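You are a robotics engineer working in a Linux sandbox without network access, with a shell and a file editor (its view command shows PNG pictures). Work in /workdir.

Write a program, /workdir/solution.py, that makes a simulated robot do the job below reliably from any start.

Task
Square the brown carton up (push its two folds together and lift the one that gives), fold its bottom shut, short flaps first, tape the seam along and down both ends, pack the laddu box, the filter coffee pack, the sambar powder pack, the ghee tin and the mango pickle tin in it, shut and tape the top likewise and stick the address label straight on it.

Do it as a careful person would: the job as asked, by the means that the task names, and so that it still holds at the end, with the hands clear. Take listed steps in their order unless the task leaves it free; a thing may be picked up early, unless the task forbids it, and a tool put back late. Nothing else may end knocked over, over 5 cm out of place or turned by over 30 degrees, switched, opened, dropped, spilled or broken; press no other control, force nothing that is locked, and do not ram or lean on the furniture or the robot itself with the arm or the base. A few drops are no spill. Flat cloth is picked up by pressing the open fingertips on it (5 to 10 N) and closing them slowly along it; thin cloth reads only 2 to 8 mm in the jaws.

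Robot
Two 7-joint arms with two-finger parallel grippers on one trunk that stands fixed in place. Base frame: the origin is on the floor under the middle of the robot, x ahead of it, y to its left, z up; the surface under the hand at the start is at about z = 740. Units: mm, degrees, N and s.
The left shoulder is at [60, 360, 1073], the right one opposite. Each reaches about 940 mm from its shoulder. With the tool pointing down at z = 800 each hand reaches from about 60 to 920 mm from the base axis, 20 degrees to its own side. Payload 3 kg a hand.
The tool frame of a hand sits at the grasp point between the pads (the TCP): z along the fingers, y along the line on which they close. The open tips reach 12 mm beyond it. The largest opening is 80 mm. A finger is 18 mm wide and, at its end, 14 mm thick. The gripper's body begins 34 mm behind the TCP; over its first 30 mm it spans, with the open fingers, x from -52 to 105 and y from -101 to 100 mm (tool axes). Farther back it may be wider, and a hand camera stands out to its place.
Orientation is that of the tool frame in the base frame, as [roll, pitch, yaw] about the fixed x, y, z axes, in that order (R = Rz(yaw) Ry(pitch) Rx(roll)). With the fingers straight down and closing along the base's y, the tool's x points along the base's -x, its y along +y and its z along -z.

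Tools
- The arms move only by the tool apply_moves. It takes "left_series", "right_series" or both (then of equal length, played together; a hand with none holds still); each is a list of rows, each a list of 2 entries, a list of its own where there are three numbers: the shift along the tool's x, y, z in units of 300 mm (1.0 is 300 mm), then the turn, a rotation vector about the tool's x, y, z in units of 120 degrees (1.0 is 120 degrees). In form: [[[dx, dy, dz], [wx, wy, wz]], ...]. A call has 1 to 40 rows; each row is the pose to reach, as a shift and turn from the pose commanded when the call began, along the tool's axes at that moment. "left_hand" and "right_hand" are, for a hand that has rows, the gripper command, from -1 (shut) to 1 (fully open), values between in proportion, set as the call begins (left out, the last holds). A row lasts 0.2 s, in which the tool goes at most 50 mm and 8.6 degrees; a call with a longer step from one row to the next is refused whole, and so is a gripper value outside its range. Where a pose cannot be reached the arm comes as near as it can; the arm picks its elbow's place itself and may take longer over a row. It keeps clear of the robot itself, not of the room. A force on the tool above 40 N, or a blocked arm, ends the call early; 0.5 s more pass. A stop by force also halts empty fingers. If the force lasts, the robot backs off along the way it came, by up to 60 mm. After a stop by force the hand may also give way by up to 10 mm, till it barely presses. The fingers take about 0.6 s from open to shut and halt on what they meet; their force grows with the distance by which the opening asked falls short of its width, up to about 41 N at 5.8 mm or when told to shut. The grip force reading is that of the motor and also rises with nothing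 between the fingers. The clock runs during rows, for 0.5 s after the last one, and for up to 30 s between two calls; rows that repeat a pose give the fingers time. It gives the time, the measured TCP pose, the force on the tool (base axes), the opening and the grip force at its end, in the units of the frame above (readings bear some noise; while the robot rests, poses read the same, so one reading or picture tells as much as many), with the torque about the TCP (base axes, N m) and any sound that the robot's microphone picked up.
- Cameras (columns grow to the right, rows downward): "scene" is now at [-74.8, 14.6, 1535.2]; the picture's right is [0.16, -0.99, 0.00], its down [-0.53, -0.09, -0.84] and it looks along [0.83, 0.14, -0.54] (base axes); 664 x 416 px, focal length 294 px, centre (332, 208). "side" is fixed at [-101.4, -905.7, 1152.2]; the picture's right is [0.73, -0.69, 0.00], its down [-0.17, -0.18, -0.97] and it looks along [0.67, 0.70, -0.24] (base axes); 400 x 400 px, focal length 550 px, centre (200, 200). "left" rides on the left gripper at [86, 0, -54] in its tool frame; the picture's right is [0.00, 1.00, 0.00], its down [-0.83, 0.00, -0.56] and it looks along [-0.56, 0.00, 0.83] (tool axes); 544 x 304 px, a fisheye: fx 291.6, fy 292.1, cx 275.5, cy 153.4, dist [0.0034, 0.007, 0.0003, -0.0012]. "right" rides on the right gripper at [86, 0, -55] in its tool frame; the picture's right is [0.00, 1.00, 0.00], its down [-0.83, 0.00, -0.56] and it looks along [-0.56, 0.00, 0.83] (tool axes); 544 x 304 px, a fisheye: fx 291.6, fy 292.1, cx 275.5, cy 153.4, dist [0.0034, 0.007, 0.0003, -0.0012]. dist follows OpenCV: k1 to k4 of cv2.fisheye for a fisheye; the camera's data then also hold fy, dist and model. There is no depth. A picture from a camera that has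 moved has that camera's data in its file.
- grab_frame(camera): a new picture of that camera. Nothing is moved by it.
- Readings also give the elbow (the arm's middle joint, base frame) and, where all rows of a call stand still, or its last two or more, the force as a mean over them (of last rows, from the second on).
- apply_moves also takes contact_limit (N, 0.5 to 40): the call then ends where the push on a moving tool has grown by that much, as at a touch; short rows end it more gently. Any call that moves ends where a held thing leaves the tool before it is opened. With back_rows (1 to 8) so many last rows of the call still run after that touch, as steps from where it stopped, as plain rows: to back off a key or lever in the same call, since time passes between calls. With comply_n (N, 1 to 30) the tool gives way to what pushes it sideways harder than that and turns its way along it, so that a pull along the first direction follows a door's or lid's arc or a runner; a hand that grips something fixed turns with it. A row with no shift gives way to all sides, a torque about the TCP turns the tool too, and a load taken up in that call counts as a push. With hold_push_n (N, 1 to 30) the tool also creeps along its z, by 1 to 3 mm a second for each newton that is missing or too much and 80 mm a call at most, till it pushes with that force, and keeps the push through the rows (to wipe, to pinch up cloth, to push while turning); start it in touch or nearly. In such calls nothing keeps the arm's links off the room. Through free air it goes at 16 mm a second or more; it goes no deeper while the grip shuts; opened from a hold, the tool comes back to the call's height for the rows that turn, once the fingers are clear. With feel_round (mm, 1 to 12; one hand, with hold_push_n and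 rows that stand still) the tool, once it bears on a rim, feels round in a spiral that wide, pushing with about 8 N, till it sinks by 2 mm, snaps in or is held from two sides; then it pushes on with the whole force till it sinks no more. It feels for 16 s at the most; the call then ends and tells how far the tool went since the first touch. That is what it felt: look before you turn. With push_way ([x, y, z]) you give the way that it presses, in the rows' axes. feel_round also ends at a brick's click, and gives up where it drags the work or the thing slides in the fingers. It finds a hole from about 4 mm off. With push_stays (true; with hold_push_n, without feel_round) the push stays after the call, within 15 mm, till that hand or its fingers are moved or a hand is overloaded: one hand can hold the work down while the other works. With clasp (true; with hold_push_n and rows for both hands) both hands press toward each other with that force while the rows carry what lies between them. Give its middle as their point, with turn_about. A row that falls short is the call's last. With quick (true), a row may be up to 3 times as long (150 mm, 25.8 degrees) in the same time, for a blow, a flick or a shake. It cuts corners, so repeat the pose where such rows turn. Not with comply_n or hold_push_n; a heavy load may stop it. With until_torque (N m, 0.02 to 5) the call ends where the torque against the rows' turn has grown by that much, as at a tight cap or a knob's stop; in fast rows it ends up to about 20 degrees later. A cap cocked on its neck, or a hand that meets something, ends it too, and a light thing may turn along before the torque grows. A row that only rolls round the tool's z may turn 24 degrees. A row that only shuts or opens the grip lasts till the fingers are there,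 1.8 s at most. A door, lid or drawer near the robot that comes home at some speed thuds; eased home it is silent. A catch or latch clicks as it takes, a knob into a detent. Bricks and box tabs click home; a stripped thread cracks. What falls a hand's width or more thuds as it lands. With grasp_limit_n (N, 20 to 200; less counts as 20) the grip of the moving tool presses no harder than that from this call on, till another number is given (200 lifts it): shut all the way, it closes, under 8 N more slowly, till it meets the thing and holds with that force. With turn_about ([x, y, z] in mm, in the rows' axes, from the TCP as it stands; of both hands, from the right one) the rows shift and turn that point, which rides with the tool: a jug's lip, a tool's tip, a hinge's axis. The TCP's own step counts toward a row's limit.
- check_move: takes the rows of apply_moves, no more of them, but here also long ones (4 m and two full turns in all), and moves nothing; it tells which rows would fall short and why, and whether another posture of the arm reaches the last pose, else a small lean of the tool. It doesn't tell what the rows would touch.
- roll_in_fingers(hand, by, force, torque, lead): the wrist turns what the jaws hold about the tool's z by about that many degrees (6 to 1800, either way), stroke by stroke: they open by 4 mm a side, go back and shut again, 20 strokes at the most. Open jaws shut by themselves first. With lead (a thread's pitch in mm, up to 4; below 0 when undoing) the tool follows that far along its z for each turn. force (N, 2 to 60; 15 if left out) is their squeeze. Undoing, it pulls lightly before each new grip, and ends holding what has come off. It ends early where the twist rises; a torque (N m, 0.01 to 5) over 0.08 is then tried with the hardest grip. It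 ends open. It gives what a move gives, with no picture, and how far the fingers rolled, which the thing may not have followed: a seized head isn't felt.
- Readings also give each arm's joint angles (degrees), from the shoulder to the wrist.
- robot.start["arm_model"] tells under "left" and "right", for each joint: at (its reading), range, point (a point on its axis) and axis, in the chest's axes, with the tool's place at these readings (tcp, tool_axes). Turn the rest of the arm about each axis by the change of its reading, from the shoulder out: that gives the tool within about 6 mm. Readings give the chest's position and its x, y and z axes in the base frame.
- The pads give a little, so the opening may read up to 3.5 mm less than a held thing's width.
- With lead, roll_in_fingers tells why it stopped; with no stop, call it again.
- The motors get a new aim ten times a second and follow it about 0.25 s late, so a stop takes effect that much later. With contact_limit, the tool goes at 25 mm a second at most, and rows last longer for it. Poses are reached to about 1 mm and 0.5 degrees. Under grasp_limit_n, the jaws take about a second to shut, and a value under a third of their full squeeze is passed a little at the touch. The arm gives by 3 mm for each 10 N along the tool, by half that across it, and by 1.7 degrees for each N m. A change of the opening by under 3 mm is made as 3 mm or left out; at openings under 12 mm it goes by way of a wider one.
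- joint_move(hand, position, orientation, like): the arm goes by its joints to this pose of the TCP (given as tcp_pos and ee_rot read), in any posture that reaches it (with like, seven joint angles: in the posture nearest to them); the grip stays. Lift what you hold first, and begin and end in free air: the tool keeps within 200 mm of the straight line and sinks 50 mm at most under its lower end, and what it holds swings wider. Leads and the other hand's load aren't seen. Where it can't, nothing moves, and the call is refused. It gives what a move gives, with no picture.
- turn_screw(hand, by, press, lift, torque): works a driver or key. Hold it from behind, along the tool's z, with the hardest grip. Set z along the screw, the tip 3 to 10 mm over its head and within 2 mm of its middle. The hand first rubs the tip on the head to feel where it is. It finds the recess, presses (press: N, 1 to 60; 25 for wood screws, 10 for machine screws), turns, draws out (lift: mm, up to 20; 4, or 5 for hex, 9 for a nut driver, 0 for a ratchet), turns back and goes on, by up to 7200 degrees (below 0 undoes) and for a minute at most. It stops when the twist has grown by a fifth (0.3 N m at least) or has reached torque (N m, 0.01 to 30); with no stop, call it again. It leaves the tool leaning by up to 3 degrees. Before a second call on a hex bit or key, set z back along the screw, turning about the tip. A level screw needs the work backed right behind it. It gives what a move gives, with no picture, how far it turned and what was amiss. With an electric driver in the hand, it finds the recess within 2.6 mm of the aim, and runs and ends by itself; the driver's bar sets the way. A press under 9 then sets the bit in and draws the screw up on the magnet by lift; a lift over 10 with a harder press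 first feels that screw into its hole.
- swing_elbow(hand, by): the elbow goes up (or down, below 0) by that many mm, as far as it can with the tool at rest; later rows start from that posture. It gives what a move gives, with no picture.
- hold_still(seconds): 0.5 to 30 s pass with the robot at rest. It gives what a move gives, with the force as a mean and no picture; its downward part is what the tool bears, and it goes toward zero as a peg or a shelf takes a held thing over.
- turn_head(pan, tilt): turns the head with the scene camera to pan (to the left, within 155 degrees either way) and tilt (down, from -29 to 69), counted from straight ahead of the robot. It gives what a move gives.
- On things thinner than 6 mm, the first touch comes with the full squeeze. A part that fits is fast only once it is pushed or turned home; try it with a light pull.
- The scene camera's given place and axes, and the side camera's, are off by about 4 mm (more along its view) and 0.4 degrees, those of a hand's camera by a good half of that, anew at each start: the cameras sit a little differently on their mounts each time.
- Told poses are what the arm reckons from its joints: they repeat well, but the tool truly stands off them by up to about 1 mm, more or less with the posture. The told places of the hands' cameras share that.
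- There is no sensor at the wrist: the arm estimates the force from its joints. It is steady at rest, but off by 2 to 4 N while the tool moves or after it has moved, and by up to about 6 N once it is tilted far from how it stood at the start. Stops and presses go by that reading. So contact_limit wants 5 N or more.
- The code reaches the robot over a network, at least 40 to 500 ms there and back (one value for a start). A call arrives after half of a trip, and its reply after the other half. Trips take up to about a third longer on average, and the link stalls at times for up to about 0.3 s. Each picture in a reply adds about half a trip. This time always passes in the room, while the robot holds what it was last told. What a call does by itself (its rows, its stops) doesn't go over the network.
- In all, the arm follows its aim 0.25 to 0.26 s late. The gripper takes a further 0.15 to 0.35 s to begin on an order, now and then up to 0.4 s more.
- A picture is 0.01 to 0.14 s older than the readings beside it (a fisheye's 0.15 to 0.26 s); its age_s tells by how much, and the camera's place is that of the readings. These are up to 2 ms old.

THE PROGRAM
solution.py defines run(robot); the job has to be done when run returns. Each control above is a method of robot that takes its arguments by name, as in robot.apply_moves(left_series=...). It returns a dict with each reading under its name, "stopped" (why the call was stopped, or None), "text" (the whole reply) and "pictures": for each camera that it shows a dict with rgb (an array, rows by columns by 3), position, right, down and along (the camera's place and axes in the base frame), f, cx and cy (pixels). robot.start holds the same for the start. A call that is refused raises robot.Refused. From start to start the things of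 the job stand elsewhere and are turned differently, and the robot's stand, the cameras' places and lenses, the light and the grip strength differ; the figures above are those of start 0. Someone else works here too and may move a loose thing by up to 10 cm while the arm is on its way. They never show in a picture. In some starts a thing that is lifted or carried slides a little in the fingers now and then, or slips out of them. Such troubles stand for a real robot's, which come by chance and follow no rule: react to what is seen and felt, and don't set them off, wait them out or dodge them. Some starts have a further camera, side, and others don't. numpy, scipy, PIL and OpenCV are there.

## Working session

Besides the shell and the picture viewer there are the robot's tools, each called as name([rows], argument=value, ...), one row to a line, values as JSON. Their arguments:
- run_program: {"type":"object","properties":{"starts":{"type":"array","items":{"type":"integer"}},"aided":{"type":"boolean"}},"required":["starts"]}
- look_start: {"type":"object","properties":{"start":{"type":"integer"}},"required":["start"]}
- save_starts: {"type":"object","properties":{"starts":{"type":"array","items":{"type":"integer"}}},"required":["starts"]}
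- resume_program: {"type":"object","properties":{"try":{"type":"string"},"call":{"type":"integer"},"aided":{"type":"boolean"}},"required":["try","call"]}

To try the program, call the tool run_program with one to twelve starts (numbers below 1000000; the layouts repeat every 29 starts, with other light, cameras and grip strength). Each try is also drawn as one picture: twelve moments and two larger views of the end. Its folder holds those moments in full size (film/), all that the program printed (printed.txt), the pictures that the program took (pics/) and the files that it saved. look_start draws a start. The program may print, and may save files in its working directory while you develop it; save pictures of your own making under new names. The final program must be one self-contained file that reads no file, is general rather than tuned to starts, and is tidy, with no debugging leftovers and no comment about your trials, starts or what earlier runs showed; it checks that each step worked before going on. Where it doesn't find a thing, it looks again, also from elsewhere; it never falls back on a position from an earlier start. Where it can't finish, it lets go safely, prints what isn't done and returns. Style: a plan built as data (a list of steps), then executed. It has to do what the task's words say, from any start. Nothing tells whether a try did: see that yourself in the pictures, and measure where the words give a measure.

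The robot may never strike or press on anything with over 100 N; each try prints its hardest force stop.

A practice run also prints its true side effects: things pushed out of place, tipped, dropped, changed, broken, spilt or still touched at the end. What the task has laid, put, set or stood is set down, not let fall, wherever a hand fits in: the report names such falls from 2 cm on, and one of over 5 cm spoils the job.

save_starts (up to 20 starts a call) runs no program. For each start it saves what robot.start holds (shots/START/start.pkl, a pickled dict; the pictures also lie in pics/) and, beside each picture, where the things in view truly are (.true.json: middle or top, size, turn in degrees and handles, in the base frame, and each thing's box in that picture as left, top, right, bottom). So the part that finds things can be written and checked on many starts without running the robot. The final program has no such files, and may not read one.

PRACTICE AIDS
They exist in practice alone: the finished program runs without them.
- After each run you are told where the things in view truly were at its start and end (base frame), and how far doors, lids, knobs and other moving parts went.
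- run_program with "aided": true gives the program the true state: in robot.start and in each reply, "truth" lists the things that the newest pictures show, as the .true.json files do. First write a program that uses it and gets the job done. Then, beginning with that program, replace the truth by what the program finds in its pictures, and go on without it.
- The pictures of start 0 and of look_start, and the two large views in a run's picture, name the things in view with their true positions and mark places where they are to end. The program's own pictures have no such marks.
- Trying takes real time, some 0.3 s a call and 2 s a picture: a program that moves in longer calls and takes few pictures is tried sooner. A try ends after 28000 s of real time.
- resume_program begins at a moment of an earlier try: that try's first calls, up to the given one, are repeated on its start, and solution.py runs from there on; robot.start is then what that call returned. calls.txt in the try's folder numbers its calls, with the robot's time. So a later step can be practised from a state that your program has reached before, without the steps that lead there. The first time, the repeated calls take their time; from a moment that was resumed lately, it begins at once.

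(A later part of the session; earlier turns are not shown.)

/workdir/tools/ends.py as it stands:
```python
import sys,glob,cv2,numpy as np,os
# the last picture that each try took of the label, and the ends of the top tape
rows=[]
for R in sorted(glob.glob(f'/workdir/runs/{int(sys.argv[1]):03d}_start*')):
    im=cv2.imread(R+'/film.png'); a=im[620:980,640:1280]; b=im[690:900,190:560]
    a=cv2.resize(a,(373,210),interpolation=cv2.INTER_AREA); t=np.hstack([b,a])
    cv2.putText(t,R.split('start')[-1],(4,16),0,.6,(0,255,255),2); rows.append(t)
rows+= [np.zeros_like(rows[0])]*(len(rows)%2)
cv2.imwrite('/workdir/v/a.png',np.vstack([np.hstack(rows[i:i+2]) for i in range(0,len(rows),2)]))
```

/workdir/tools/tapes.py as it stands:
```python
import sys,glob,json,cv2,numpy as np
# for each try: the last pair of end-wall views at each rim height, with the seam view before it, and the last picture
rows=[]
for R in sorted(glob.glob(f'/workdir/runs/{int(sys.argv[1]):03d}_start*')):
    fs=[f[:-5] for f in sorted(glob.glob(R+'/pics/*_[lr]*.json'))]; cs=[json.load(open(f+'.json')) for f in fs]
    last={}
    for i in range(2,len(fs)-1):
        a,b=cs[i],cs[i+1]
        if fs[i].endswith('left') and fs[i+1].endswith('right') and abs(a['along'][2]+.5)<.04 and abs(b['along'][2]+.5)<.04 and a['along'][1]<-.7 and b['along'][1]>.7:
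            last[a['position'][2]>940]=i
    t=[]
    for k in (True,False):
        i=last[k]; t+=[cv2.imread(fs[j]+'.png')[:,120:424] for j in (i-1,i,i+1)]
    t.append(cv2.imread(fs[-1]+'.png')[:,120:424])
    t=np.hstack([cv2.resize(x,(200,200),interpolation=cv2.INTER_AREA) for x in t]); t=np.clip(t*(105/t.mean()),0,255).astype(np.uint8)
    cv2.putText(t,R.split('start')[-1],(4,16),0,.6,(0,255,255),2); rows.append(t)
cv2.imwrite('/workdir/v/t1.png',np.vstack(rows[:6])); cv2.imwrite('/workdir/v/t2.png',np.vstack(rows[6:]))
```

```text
truly, parts that move: brown carton back wall turns from 90 (shut) to 0 (open) degrees: 178 at the start, 45 to 178 on the way, 90.6 at the end; brown carton back bottom flap turns from 90 (shut) to 0 (open) degrees: 0 at the start, 0 to 90.3 on the way, 90 at the end; brown carton right bottom flap turns from 90 (shut) to 0 (open) degrees: -0 at the start, -0.1 to 135.1 on the way, 89.7 at the end; brown carton back top flap turns from 90 (shut) to 0 (open) degrees: 0 at the start, -101 to 90.3 on the way, 90.2 at the end; brown carton front bottom flap turns from 90 (shut) to 0 (open) degrees: 0 at the start, 0 to 90.3 on the way, 90 at the end; brown carton left wall turns from 90 (shut) to 0 (open) degrees: 2 at the start, 2 to 135 on the way, 89.4 at the end; brown carton left bottom flap turns from 90 (shut) to 0 (open) degrees: 0 at the start, 0 to 140.9 on the way, 89.7 at the end; brown carton front top flap turns from 90 (shut) to 0 (open) degrees: 0 at the start, -101.5 to 90.3 on the way, 90.2 at the end
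The carton is packed, taped and labelled.

start 2092: the program ran to its end; ended at 1200 s after 494 calls; force stops 0; side effects: none; picture: runs/159_start2092/film.png
truly, at the start (base frame, mm): brown carton middle [671.0, -129.0, 742.0], turned -88.0 degrees; laddu box middle [702.0, 211.0, 757.0], turned -15.0 degrees; brown carton inside top [627.0, -130.0, 818.0], turned -88.0 degrees; filter coffee pack middle [702.0, 62.0, 758.0], turned 18.0 degrees; sambar powder pack middle [828.0, 226.0, 755.0], turned -6.0 degrees; ghee tin middle [804.0, 50.0, 760.0], turned -96.0 degrees; mango pickle tin middle [881.0, 113.0, 760.0], turned -80.0 degrees; address label middle [963.0, -311.0, 815.0], turned -118.0 degrees; brown carton front bottom flap middle [582.0, -132.0, 742.0], turned to 0.0 degrees (shut 90.0, open 0.0); brown carton left bottom flap middle [585.0, -96.0, 748.0], turned to 0.0 degrees (shut 90.0, open 0.0); brown carton back bottom flap middle [587.0, -281.0, 751.0], turned to 0.0 degrees (shut 90.0, open 0.0); brown carton right bottom flap middle [593.0, -316.0, 744.0], turned to -0.0 degrees (shut 90.0, open 0.0); brown carton left wall middle [670.0, -94.0, 748.0], turned to 2.0 degrees (shut 90.0, open 0.0); brown carton back wall middle [676.0, -278.0, 751.0], turned to 178.0 degrees (shut 90.0, open 0.0); brown carton right wall middle [677.0, -314.0, 744.0], turned to 2.0 degrees (shut 90.0, open 0.0); brown carton left top flap middle [755.0, -91.0, 748.0], turned to 0.0 degrees (shut 90.0, open 0.0)
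truly, at the end (base frame, mm): brown carton middle [757.0, 81.0, 792.0], turned -91.0 degrees; laddu box middle [687.0, 38.0, 765.0], turned 0.0 degrees; brown carton inside top [680.0, 82.0, 748.0], turned -91.0 degrees; filter coffee pack middle [688.0, 126.0, 765.0], turned -1.0 degrees; sambar powder pack middle [687.0, 124.0, 798.0], turned -1.0 degrees; ghee tin middle [654.0, 43.0, 802.0], turned -78.0 degrees; mango pickle tin middle [713.0, 41.0, 802.0], turned -69.0 degrees; address label middle [647.0, 88.0, 845.0], turned -1.0 degrees; brown carton back top flap middle [642.0, 83.0, 843.0], turned to 90.0 degrees (shut 90.0, open 0.0); brown carton left top flap middle [682.0, 156.0, 839.0], turned to 89.7 degrees (shut 90.0, open 0.0); brown carton front top flap middle [719.0, 81.0, 843.0], turned to 90.0 degrees (shut 90.0, open 0.0); brown carton right top flap middle [679.0, 8.0, 839.0], turned to 89.7 degrees (shut 90.0, open 0.0); brown carton back wall middle [603.0, 83.0, 792.0], turned to 90.1 degrees (shut 90.0, open 0.0); brown carton left wall middle [682.0, 194.0, 792.0], turned to 89.9 degrees (shut 90.0, open 0.0); brown carton right wall middle [678.0, -30.0, 792.0], turned to 89.9 degrees (shut 90.0, open 0.0); brown carton back bottom flap middle [642.0, 83.0, 742.0], turned to 90.0 degrees (shut 90.0, open 0.0)
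truly, parts that move: brown carton front bottom flap turns from 90 (shut) to 0 (open) degrees: 0 at the start, 0 to 90.3 on the way, 90 at the end; brown carton left bottom flap turns from 90 (shut) to 0 (open) degrees: 0 at the start, 0 to 134.2 on the way, 89.7 at the end; brown carton back bottom flap turns from 90 (shut) to 0 (open) degrees: 0 at the start, 0 to 90.3 on the way, 90 at the end; brown carton right bottom flap turns from 90 (shut) to 0 (open) degrees: -0 at the start, -0.1 to 139.6 on the way, 89.7 at the end; brown carton left wall turns from 90 (shut) to 0 (open) degrees: 2 at the start, 2 to 135 on the way, 89.9 at the end; brown carton back wall turns from 90 (shut) to 0 (open) degrees: 178 at the start, 45 to 178 on the way, 90.1 at the end; brown carton right wall turns from 90 (shut) to 0 (open) degrees: 2 at the start, 2 to 135 on the way, 89.9 at the end; brown carton left top flap turns from 90 (shut) to 0 (open) degrees: 0 at the start, -102.9 to 102 on the way, 89.7 at the end
Trouble in 'clear the work area': the arm stopped: stopped in row 9 (left hand): the held thing left the tool; the commanded pose is now the measured one
Trouble in 'clear the work area': the arm stopped: stopped in row 4 (left hand): the held thing left the tool; the commanded pose is now the measured one
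Trouble in 'pack the ghee tin': the fingers do not get round the ghee tin
The carton is packed, taped and labelled.

start 2093: the program ran to its end; ended at 945 s after 420 calls; force stops 0; side effects: none; picture: runs/159_start2093/film.png
truly, at the start (base frame, mm): brown carton middle [678.0, -94.0, 742.0], turned -96.0 degrees; laddu box middle [629.0, 221.0, 757.0], turned -1.0 degrees; brown carton inside top [634.0, -90.0, 818.0], turned -96.0 degrees; filter coffee pack middle [651.0, 107.0, 758.0], turned 5.0 degrees; sambar powder pack middle [868.0, 180.0, 755.0], turned 28.0 degrees; ghee tin middle [756.0, 130.0, 760.0], turned -103.0 degrees; mango pickle tin middle [889.0, 64.0, 760.0], turned -63.0 degrees; address label middle [914.0, -191.0, 815.0], turned -107.0 degrees; brown carton back wall middle [663.0, -243.0, 751.0], turned to 178.0 degrees (shut 90.0, open 0.0); brown carton back bottom flap middle [574.0, -234.0, 751.0], turned to 0.0 degrees (shut 90.0, open 0.0); brown carton right wall middle [659.0, -278.0, 744.0], turned to 2.0 degrees (shut 90.0, open 0.0); brown carton right bottom flap middle [575.0, -270.0, 744.0], turned to -0.0 degrees (shut 90.0, open 0.0); brown carton back top flap middle [751.0, -252.0, 751.0], turned to 0.0 degrees (shut 90.0, open 0.0); brown carton right top flap middle [744.0, -287.0, 744.0], turned to -0.0 degrees (shut 90.0, open 0.0); brown carton front bottom flap middle [590.0, -85.0, 742.0], turned to 0.0 degrees (shut 90.0, open 0.0); brown carton left wall middle [681.0, -59.0, 748.0], turned to 2.0 degrees (shut 90.0, open 0.0)
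truly, at the end (base frame, mm): brown carton middle [768.0, 84.0, 792.0], turned -95.0 degrees; laddu box middle [693.0, 43.0, 765.0], turned -3.0 degrees; brown carton inside top [691.0, 90.0, 748.0], turned -95.0 degrees; filter coffee pack middle [700.0, 129.0, 765.0], turned -4.0 degrees; sambar powder pack middle [699.0, 127.0, 798.0], turned -3.0 degrees; ghee tin middle [663.0, 48.0, 802.0], turned -93.0 degrees; mango pickle tin middle [720.0, 46.0, 802.0], turned -50.0 degrees; address label middle [658.0, 82.0, 845.0], turned -5.0 degrees; brown carton back top flap middle [652.0, 90.0, 843.0], turned to 90.2 degrees (shut 90.0, open 0.0); brown carton left top flap middle [697.0, 162.0, 839.0], turned to 89.9 degrees (shut 90.0, open 0.0); brown carton front top flap middle [730.0, 87.0, 843.0], turned to 90.2 degrees (shut 90.0, open 0.0); brown carton right top flap middle [684.0, 15.0, 839.0], turned to 89.9 degrees (shut 90.0, open 0.0); brown carton back wall middle [614.0, 93.0, 792.0], turned to 91.2 degrees (shut 90.0, open 0.0); brown carton left wall middle [700.0, 200.0, 792.0], turned to 88.8 degrees (shut 90.0, open 0.0); brown carton right wall middle [682.0, -23.0, 792.0], turned to 88.8 degrees (shut 90.0, open 0.0); brown carton back bottom flap middle [652.0, 90.0, 742.0], turned to 90.0 degrees (shut 90.0, open 0.0)
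truly, parts that move: brown carton back wall turns from 90 (shut) to 0 (open) degrees: 178 at the start, 45.2 to 178 on the way, 91.2 at the end; brown carton back bottom flap turns from 90 (shut) to 0 (open) degrees: 0 at the start, 0 to 90.3 on the way, 90 at the end; brown carton right wall turns from 90 (shut) to 0 (open) degrees: 2 at the start, 2 to 134.8 on the way, 88.8 at the end; brown carton right bottom flap turns from 90 (shut) to 0 (open) degrees: -0 at the start, -0.1 to 138.3 on the way, 89.7 at the end; brown carton back top flap turns from 90 (shut) to 0 (open) degrees: 0 at the start, -100.7 to 90.3 on the way, 90.2 at the end; brown carton right top flap turns from 90 (shut) to 0 (open) degrees: -0 at the start, -104.6 to 101.6 on the way, 89.9 at the end; brown carton front bottom flap turns from 90 (shut) to 0 (open) degrees: 0 at the start, 0 to 90.3 on the way, 90 at the end; brown carton left wall turns from 90 (shut) to 0 (open) degrees: 2 at the start, 2 to 134.8 on the way, 88.8 at the end
The carton is packed, taped and labelled.

start 2094: the program ran to its end; ended at 1066 s after 403 calls; force stops 1, the hardest at 40 N; side effects: none; picture: runs/159_start2094/film.png
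truly, at the start (base frame, mm): brown carton middle [699.0, -58.0, 742.0], turned -105.0 degrees; laddu box middle [612.0, 271.0, 757.0], turned 4.0 degrees; brown carton inside top [656.0, -46.0, 818.0], turned -105.0 degrees; filter coffee pack middle [630.0, 131.0, 758.0], turned 6.0 degrees; sambar powder pack middle [757.0, 293.0, 755.0], turned -29.0 degrees; ghee tin middle [782.0, 161.0, 760.0], turned -59.0 degrees; mango pickle tin middle [879.0, 143.0, 760.0], turned -126.0 degrees; address label middle [959.0, -299.0, 815.0], turned -104.0 degrees; brown carton back wall middle [659.0, -203.0, 751.0], turned to 178.0 degrees (shut 90.0, open 0.0); brown carton back bottom flap middle [574.0, -179.0, 751.0], turned to 0.0 degrees (shut 90.0, open 0.0); brown carton back top flap middle [745.0, -226.0, 751.0], turned to 0.0 degrees (shut 90.0, open 0.0); brown carton front bottom flap middle [613.0, -34.0, 742.0], turned to 0.0 degrees (shut 90.0, open 0.0); brown carton left wall middle [708.0, -24.0, 748.0], turned to 2.0 degrees (shut 90.0, open 0.0); brown carton left bottom flap middle [627.0, -2.0, 748.0], turned to 0.0 degrees (shut 90.0, open 0.0); brown carton front top flap middle [785.0, -82.0, 742.0], turned to 0.0 degrees (shut 90.0, open 0.0); brown carton left top flap middle [790.0, -47.0, 748.0], turned to 0.0 degrees (shut 90.0, open 0.0)
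truly, at the end (base frame, mm): brown carton middle [765.0, -34.0, 792.0], turned -94.0 degrees; laddu box middle [696.0, -75.0, 765.0], turned -3.0 degrees; brown carton inside top [689.0, -29.0, 748.0], turned -94.0 degrees; filter coffee pack middle [703.0, 12.0, 765.0], turned -4.0 degrees; sambar powder pack middle [700.0, 10.0, 798.0], turned -6.0 degrees; ghee tin middle [665.0, -69.0, 802.0], turned -51.0 degrees; mango pickle tin middle [723.0, -70.0, 802.0], turned -120.0 degrees; address label middle [657.0, -33.0, 845.0], turned -5.0 degrees; brown carton left top flap middle [695.0, 44.0, 839.0], turned to 89.7 degrees (shut 90.0, open 0.0); brown carton back top flap middle [650.0, -28.0, 843.0], turned to 90.0 degrees (shut 90.0, open 0.0); brown carton front top flap middle [727.0, -31.0, 843.0], turned to 90.0 degrees (shut 90.0, open 0.0); brown carton left wall middle [697.0, 82.0, 792.0], turned to 88.9 degrees (shut 90.0, open 0.0); brown carton back wall middle [612.0, -25.0, 792.0], turned to 91.1 degrees (shut 90.0, open 0.0); brown carton right top flap middle [682.0, -103.0, 839.0], turned to 89.7 degrees (shut 90.0, open 0.0); brown carton right wall middle [680.0, -141.0, 792.0], turned to 88.9 degrees (shut 90.0, open 0.0); brown carton left bottom flap middle [695.0, 44.0, 745.0], turned to 89.7 degrees (shut 90.0, open 0.0)
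truly, parts that move: brown carton back wall turns from 90 (shut) to 0 (open) degrees: 178 at the start, 45 to 178 on the way, 91.1 at the end; brown carton back bottom flap turns from 90 (shut) to 0 (open) degrees: 0 at the start, -0.2 to 90.3 on the way, 90 at the end; brown carton back top flap turns from 90 (shut) to 0 (open) degrees: 0 at the start, -101.2 to 90.1 on the way, 90 at the end; brown carton front bottom flap turns from 90 (shut) to 0 (open) degrees: 0 at the start, 0 to 90.3 on the way, 90 at the end; brown carton left wall turns from 90 (shut) to 0 (open) degrees: 2 at the start, 2 to 135 on the way, 88.9 at the end; brown carton left bottom flap turns from 90 (shut) to 0 (open) degrees: 0 at the start, 0 to 133.7 on the way, 89.7 at the end; brown carton front top flap turns from 90 (shut) to 0 (open) degrees: 0 at the start, -101.9 to 90.1 on the way, 90 at the end; brown carton left top flap turns from 90 (shut) to 0 (open) degrees: 0 at the start, -103.3 to 102.6 on the way, 89.7 at the end
Trouble in 'pack the sambar powder pack': the fingers do not get round the sambar powder pack
The carton is packed, taped and labelled.

start 2095: the program ran to its end; ended at 999 s after 411 calls; force stops 0; side effects: none; picture: runs/159_start2095/film.png
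truly, at the start (base frame, mm): brown carton middle [690.0, -77.0, 742.0], turned -105.0 degrees; laddu box middle [640.0, 273.0, 757.0], turned 21.0 degrees; brown carton inside top [647.0, -66.0, 818.0], turned -105.0 degrees; filter coffee pack middle [645.0, 107.0, 758.0], turned 4.0 degrees; sambar powder pack middle [819.0, 269.0, 755.0], turned -13.0 degrees; ghee tin middle [747.0, 169.0, 760.0], turned -93.0 degrees; mango pickle tin middle [841.0, 146.0, 760.0], turned -59.0 degrees; address label middle [897.0, -246.0, 815.0], turned -94.0 degrees; brown carton back bottom flap middle [565.0, -199.0, 751.0], turned to 0.0 degrees (shut 90.0, open 0.0); brown carton right bottom flap middle [560.0, -234.0, 744.0], turned to -0.0 degrees (shut 90.0, open 0.0); brown carton back wall middle [651.0, -222.0, 751.0], turned to 178.0 degrees (shut 90.0, open 0.0); brown carton front bottom flap middle [605.0, -54.0, 742.0], turned to 0.0 degrees (shut 90.0, open 0.0); brown carton left bottom flap middle [618.0, -21.0, 748.0], turned to 0.0 degrees (shut 90.0, open 0.0); brown carton back top flap middle [737.0, -245.0, 751.0], turned to 0.0 degrees (shut 90.0, open 0.0); brown carton left wall middle [700.0, -43.0, 748.0], turned to 2.0 degrees (shut 90.0, open 0.0); brown carton front top flap middle [776.0, -101.0, 742.0], turned to 0.0 degrees (shut 90.0, open 0.0)
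truly, at the end (base frame, mm): brown carton middle [758.0, -51.0, 792.0], turned -94.0 degrees; laddu box middle [684.0, -92.0, 765.0], turned -4.0 degrees; brown carton inside top [682.0, -45.0, 748.0], turned -94.0 degrees; filter coffee pack middle [691.0, -6.0, 765.0], turned -4.0 degrees; sambar powder pack middle [690.0, -9.0, 798.0], turned -3.0 degrees; ghee tin middle [654.0, -87.0, 802.0], turned -91.0 degrees; mango pickle tin middle [712.0, -88.0, 802.0], turned -50.0 degrees; address label middle [647.0, -45.0, 845.0], turned -4.0 degrees; brown carton left top flap middle [688.0, 27.0, 839.0], turned to 89.9 degrees (shut 90.0, open 0.0); brown carton back top flap middle [643.0, -44.0, 843.0], turned to 90.2 degrees (shut 90.0, open 0.0); brown carton front top flap middle [720.0, -48.0, 843.0], turned to 90.2 degrees (shut 90.0, open 0.0); brown carton left wall middle [690.0, 66.0, 792.0], turned to 88.9 degrees (shut 90.0, open 0.0); brown carton right top flap middle [675.0, -119.0, 839.0], turned to 89.9 degrees (shut 90.0, open 0.0); brown carton back wall middle [605.0, -41.0, 792.0], turned to 91.1 degrees (shut 90.0, open 0.0); brown carton right wall middle [673.0, -157.0, 792.0], turned to 88.9 degrees (shut 90.0, open 0.0); brown carton left bottom flap middle [688.0, 27.0, 745.0], turned to 89.7 degrees (shut 90.0, open 0.0)
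truly, parts that move: brown carton back bottom flap turns from 90 (shut) to 0 (open) degrees: 0 at the start, 0 to 90.3 on the way, 90 at the end; brown carton right bottom flap turns from 90 (shut) to 0 (open) degrees: -0 at the start, -0.1 to 137.1 on the way, 89.7 at the end; brown carton back wall turns from 90 (shut) to 0 (open) degrees: 178 at the start, 45 to 178 on the way, 91.1 at the end; brown carton front bottom flap turns from 90 (shut) to 0 (open) degrees: 0 at the start, -0.1 to 90.3 on the way, 90 at the end; brown carton left bottom flap turns from 90 (shut) to 0 (open) degrees: 0 at the start, 0 to 136.6 on the way, 89.7 at the end; brown carton back top flap turns from 90 (shut) to 0 (open) degrees: 0 at the start, -100.3 to 90.3 on the way, 90.2 at the end; brown carton left wall turns from 90 (shut) to 0 (open) degrees: 2 at the start, 2 to 135 on the way, 88.9 at the end; brown carton front top flap turns from 90 (shut) to 0 (open) degrees: 0 at the start, -100.6 to 90.2 on the way, 90.2 at the end
Trouble in 'pack the filter coffee pack': the fingers do not get round the filter coffee pack
The carton is packed, taped and labelled.

start 2096: the program ran to its end; ended at 907 s after 379 calls; force stops 0; side effects: none; picture: runs/159_start2096/film.png
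truly, at the start (base frame, mm): brown carton middle [707.0, -99.0, 742.0], turned -108.0 degrees; laddu box middle [622.0, 257.0, 757.0], turned 33.0 degrees; brown carton inside top [664.0, -85.0, 818.0], turned -108.0 degrees; filter coffee pack middle [617.0, 112.0, 758.0], turned 15.0 degrees; sambar powder pack middle [824.0, 225.0, 755.0], turned 23.0 degrees; ghee tin middle [766.0, 112.0, 760.0], turned -89.0 degrees; mango pickle tin middle [852.0, 111.0, 760.0], turned -107.0 degrees; address label middle [944.0, -317.0, 815.0], turned -70.0 degrees; brown carton back bottom flap middle [576.0, -214.0, 751.0], turned to 0.0 degrees (shut 90.0, open 0.0); brown carton right bottom flap middle [569.0, -249.0, 744.0], turned to -0.0 degrees (shut 90.0, open 0.0); brown carton back wall middle [660.0, -241.0, 751.0], turned to 178.0 degrees (shut 90.0, open 0.0); brown carton right wall middle [649.0, -275.0, 744.0], turned to 2.0 degrees (shut 90.0, open 0.0); brown carton front bottom flap middle [622.0, -71.0, 742.0], turned to 0.0 degrees (shut 90.0, open 0.0); brown carton right top flap middle [730.0, -301.0, 744.0], turned to -0.0 degrees (shut 90.0, open 0.0); brown carton left bottom flap middle [637.0, -39.0, 748.0], turned to 0.0 degrees (shut 90.0, open 0.0); brown carton back top flap middle [745.0, -269.0, 751.0], turned to 0.0 degrees (shut 90.0, open 0.0)
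truly, at the end (base frame, mm): brown carton middle [757.0, -141.0, 792.0], turned -94.0 degrees; laddu box middle [687.0, -180.0, 765.0], turned -2.0 degrees; brown carton inside top [680.0, -136.0, 748.0], turned -94.0 degrees; filter coffee pack middle [693.0, -95.0, 765.0], turned -2.0 degrees; sambar powder pack middle [693.0, -97.0, 798.0], turned -3.0 degrees; ghee tin middle [658.0, -176.0, 802.0], turned -77.0 degrees; mango pickle tin middle [716.0, -178.0, 802.0], turned -98.0 degrees; address label middle [647.0, -141.0, 845.0], turned -5.0 degrees; brown carton right top flap middle [674.0, -211.0, 839.0], turned to 89.9 degrees (shut 90.0, open 0.0); brown carton back top flap middle [641.0, -137.0, 843.0], turned to 90.2 degrees (shut 90.0, open 0.0); brown carton left top flap middle [686.0, -64.0, 839.0], turned to 89.9 degrees (shut 90.0, open 0.0); brown carton right wall middle [672.0, -249.0, 792.0], turned to 88.3 degrees (shut 90.0, open 0.0); brown carton front top flap middle [719.0, -138.0, 843.0], turned to 90.2 degrees (shut 90.0, open 0.0); brown carton left wall middle [688.0, -26.0, 792.0], turned to 88.3 degrees (shut 90.0, open 0.0); brown carton back wall middle [603.0, -135.0, 792.0], turned to 91.7 degrees (shut 90.0, open 0.0); brown carton right bottom flap middle [674.0, -211.0, 745.0], turned to 89.7 degrees (shut 90.0, open 0.0)
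truly, parts that move: brown carton back bottom flap turns from 90 (shut) to 0 (open) degrees: 0 at the start, 0 to 90.3 on the way, 90 at the end; brown carton right bottom flap turns from 90 (shut) to 0 (open) degrees: -0 at the start, -0.1 to 133.9 on the way, 89.7 at the end; brown carton back wall turns from 90 (shut) to 0 (open) degrees: 178 at the start, 45 to 178 on the way, 91.7 at the end; brown carton right wall turns from 90 (shut) to 0 (open) degrees: 2 at the start, 2 to 135 on the way, 88.3 at the end; brown carton front bottom flap turns from 90 (shut) to 0 (open) degrees: 0 at the start, 0 to 90.3 on the way, 90 at the end; brown carton right top flap turns from 90 (shut) to 0 (open) degrees: -0 at the start, -103 to 101.6 on the way, 89.9 at the end; brown carton left bottom flap turns from 90 (shut) to 0 (open) degrees: 0 at the start, 0 to 140.7 on the way, 89.7 at the end; brown carton back top flap turns from 90 (shut) to 0 (open) degrees: 0 at the start, -100.7 to 90.3 on the way, 90.2 at the end
The carton is packed, taped and labelled.

start 2097: the program ran to its end; ended at 973 s after 438 calls; force stops 0; side effects: none; picture: runs/159_start2097/film.png
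truly, at the start (base frame, mm): laddu box middle [657.0, 213.0, 757.0], turned -1.0 degrees; brown carton inside top [706.0, -75.0, 818.0], turned -120.0 degrees; filter coffee pack middle [613.0, 106.0, 758.0], turned -2.0 degrees; sambar powder pack middle [813.0, 245.0, 755.0], turned -13.0 degrees; ghee tin middle [715.0, 109.0, 760.0], turned -109.0 degrees; mango pickle tin middle [843.0, 130.0, 760.0], turned -78.0 degrees; address label middle [903.0, -305.0, 815.0], turned -82.0 degrees; brown carton back bottom flap middle [593.0, -183.0, 751.0], turned to 0.0 degrees (shut 90.0, open 0.0); brown carton right bottom flap middle [578.0, -215.0, 744.0], turned to -0.0 degrees (shut 90.0, open 0.0); brown carton back wall middle [670.0, -227.0, 751.0], turned to 178.0 degrees (shut 90.0, open 0.0); brown carton front bottom flap middle [667.0, -53.0, 742.0], turned to 0.0 degrees (shut 90.0, open 0.0); brown carton left bottom flap middle [688.0, -24.0, 748.0], turned to 0.0 degrees (shut 90.0, open 0.0); brown carton back top flap middle [747.0, -271.0, 751.0], turned to 0.0 degrees (shut 90.0, open 0.0); brown carton left wall middle [762.0, -67.0, 748.0], turned to 2.0 degrees (shut 90.0, open 0.0)
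truly, at the end (base frame, mm): brown carton middle [756.0, -139.0, 792.0], turned -96.0 degrees; laddu box middle [686.0, -178.0, 765.0], turned -4.0 degrees; brown carton inside top [680.0, -132.0, 748.0], turned -96.0 degrees; filter coffee pack middle [690.0, -91.0, 765.0], turned -4.0 degrees; sambar powder pack middle [688.0, -91.0, 798.0], turned -4.0 degrees; ghee tin middle [653.0, -171.0, 802.0], turned -101.0 degrees; mango pickle tin middle [711.0, -175.0, 802.0], turned -70.0 degrees; address label middle [648.0, -133.0, 845.0], turned -5.0 degrees; brown carton right top flap middle [672.0, -207.0, 839.0], turned to 89.7 degrees (shut 90.0, open 0.0); brown carton back top flap middle [641.0, -132.0, 843.0], turned to 90.0 degrees (shut 90.0, open 0.0); brown carton left top flap middle [688.0, -61.0, 839.0], turned to 89.7 degrees (shut 90.0, open 0.0); brown carton right wall middle [669.0, -245.0, 792.0], turned to 88.5 degrees (shut 90.0, open 0.0); brown carton front top flap middle [718.0, -136.0, 843.0], turned to 90.0 degrees (shut 90.0, open 0.0); brown carton left wall middle [690.0, -23.0, 792.0], turned to 88.5 degrees (shut 90.0, open 0.0); brown carton back wall middle [603.0, -128.0, 792.0], turned to 91.5 degrees (shut 90.0, open 0.0); brown carton right bottom flap middle [672.0, -207.0, 745.0], turned to 89.7 degrees (shut 90.0, open 0.0)
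truly, parts that move: brown carton back bottom flap turns from 90 (shut) to 0 (open) degrees: 0 at the start, 0 to 90.3 on the way, 90 at the end; brown carton right bottom flap turns from 90 (shut) to 0 (open) degrees: -0 at the start, -0.1 to 144.6 on the way, 89.7 at the end; brown carton back wall turns from 90 (shut) to 0 (open) degrees: 178 at the start, 45 to 178 on the way, 91.5 at the end; brown carton front bottom flap turns from 90 (shut) to 0 (open) degrees: 0 at the start, 0 to 90.3 on the way, 90 at the end; brown carton left bottom flap turns from 90 (shut) to 0 (open) degrees: 0 at the start, 0 to 129.5 on the way, 89.7 at the end; brown carton back top flap turns from 90 (shut) to 0 (open) degrees: 0 at the start, -100.9 to 90.1 on the way, 90 at the end; brown carton left wall turns from 90 (shut) to 0 (open) degrees: 2 at the start, 2 to 135 on the way, 88.5 at the end; brown carton left top flap turns from 90 (shut) to 0 (open) degrees: 0 at the start, -104 to 102.2 on the way, 89.7 at the end
Trouble in 'tape the bottom': the arm stopped: stopped in row 11 (right hand): the held thing left the tool; the commanded pose is now the measured one
Trouble in 'tape the top': the arm stopped: stopped in row 8 (right hand): the held thing left the tool; the commanded pose is now the measured one
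The carton is packed, taped and labelled.
```

```bash
cd /workdir; md5sum solution.py dev/final_d.py; python3 tools/ends.py 159; python3 tools/tapes.py 159; ls v/a.png v/t1.png v/t2.png
```

```text
5f2511881caf5f568ce98285ebc3f619  solution.py
5f2511881caf5f568ce98285ebc3f619  dev/final_d.py
v/a.png
v/t1.png
v/t2.png
```

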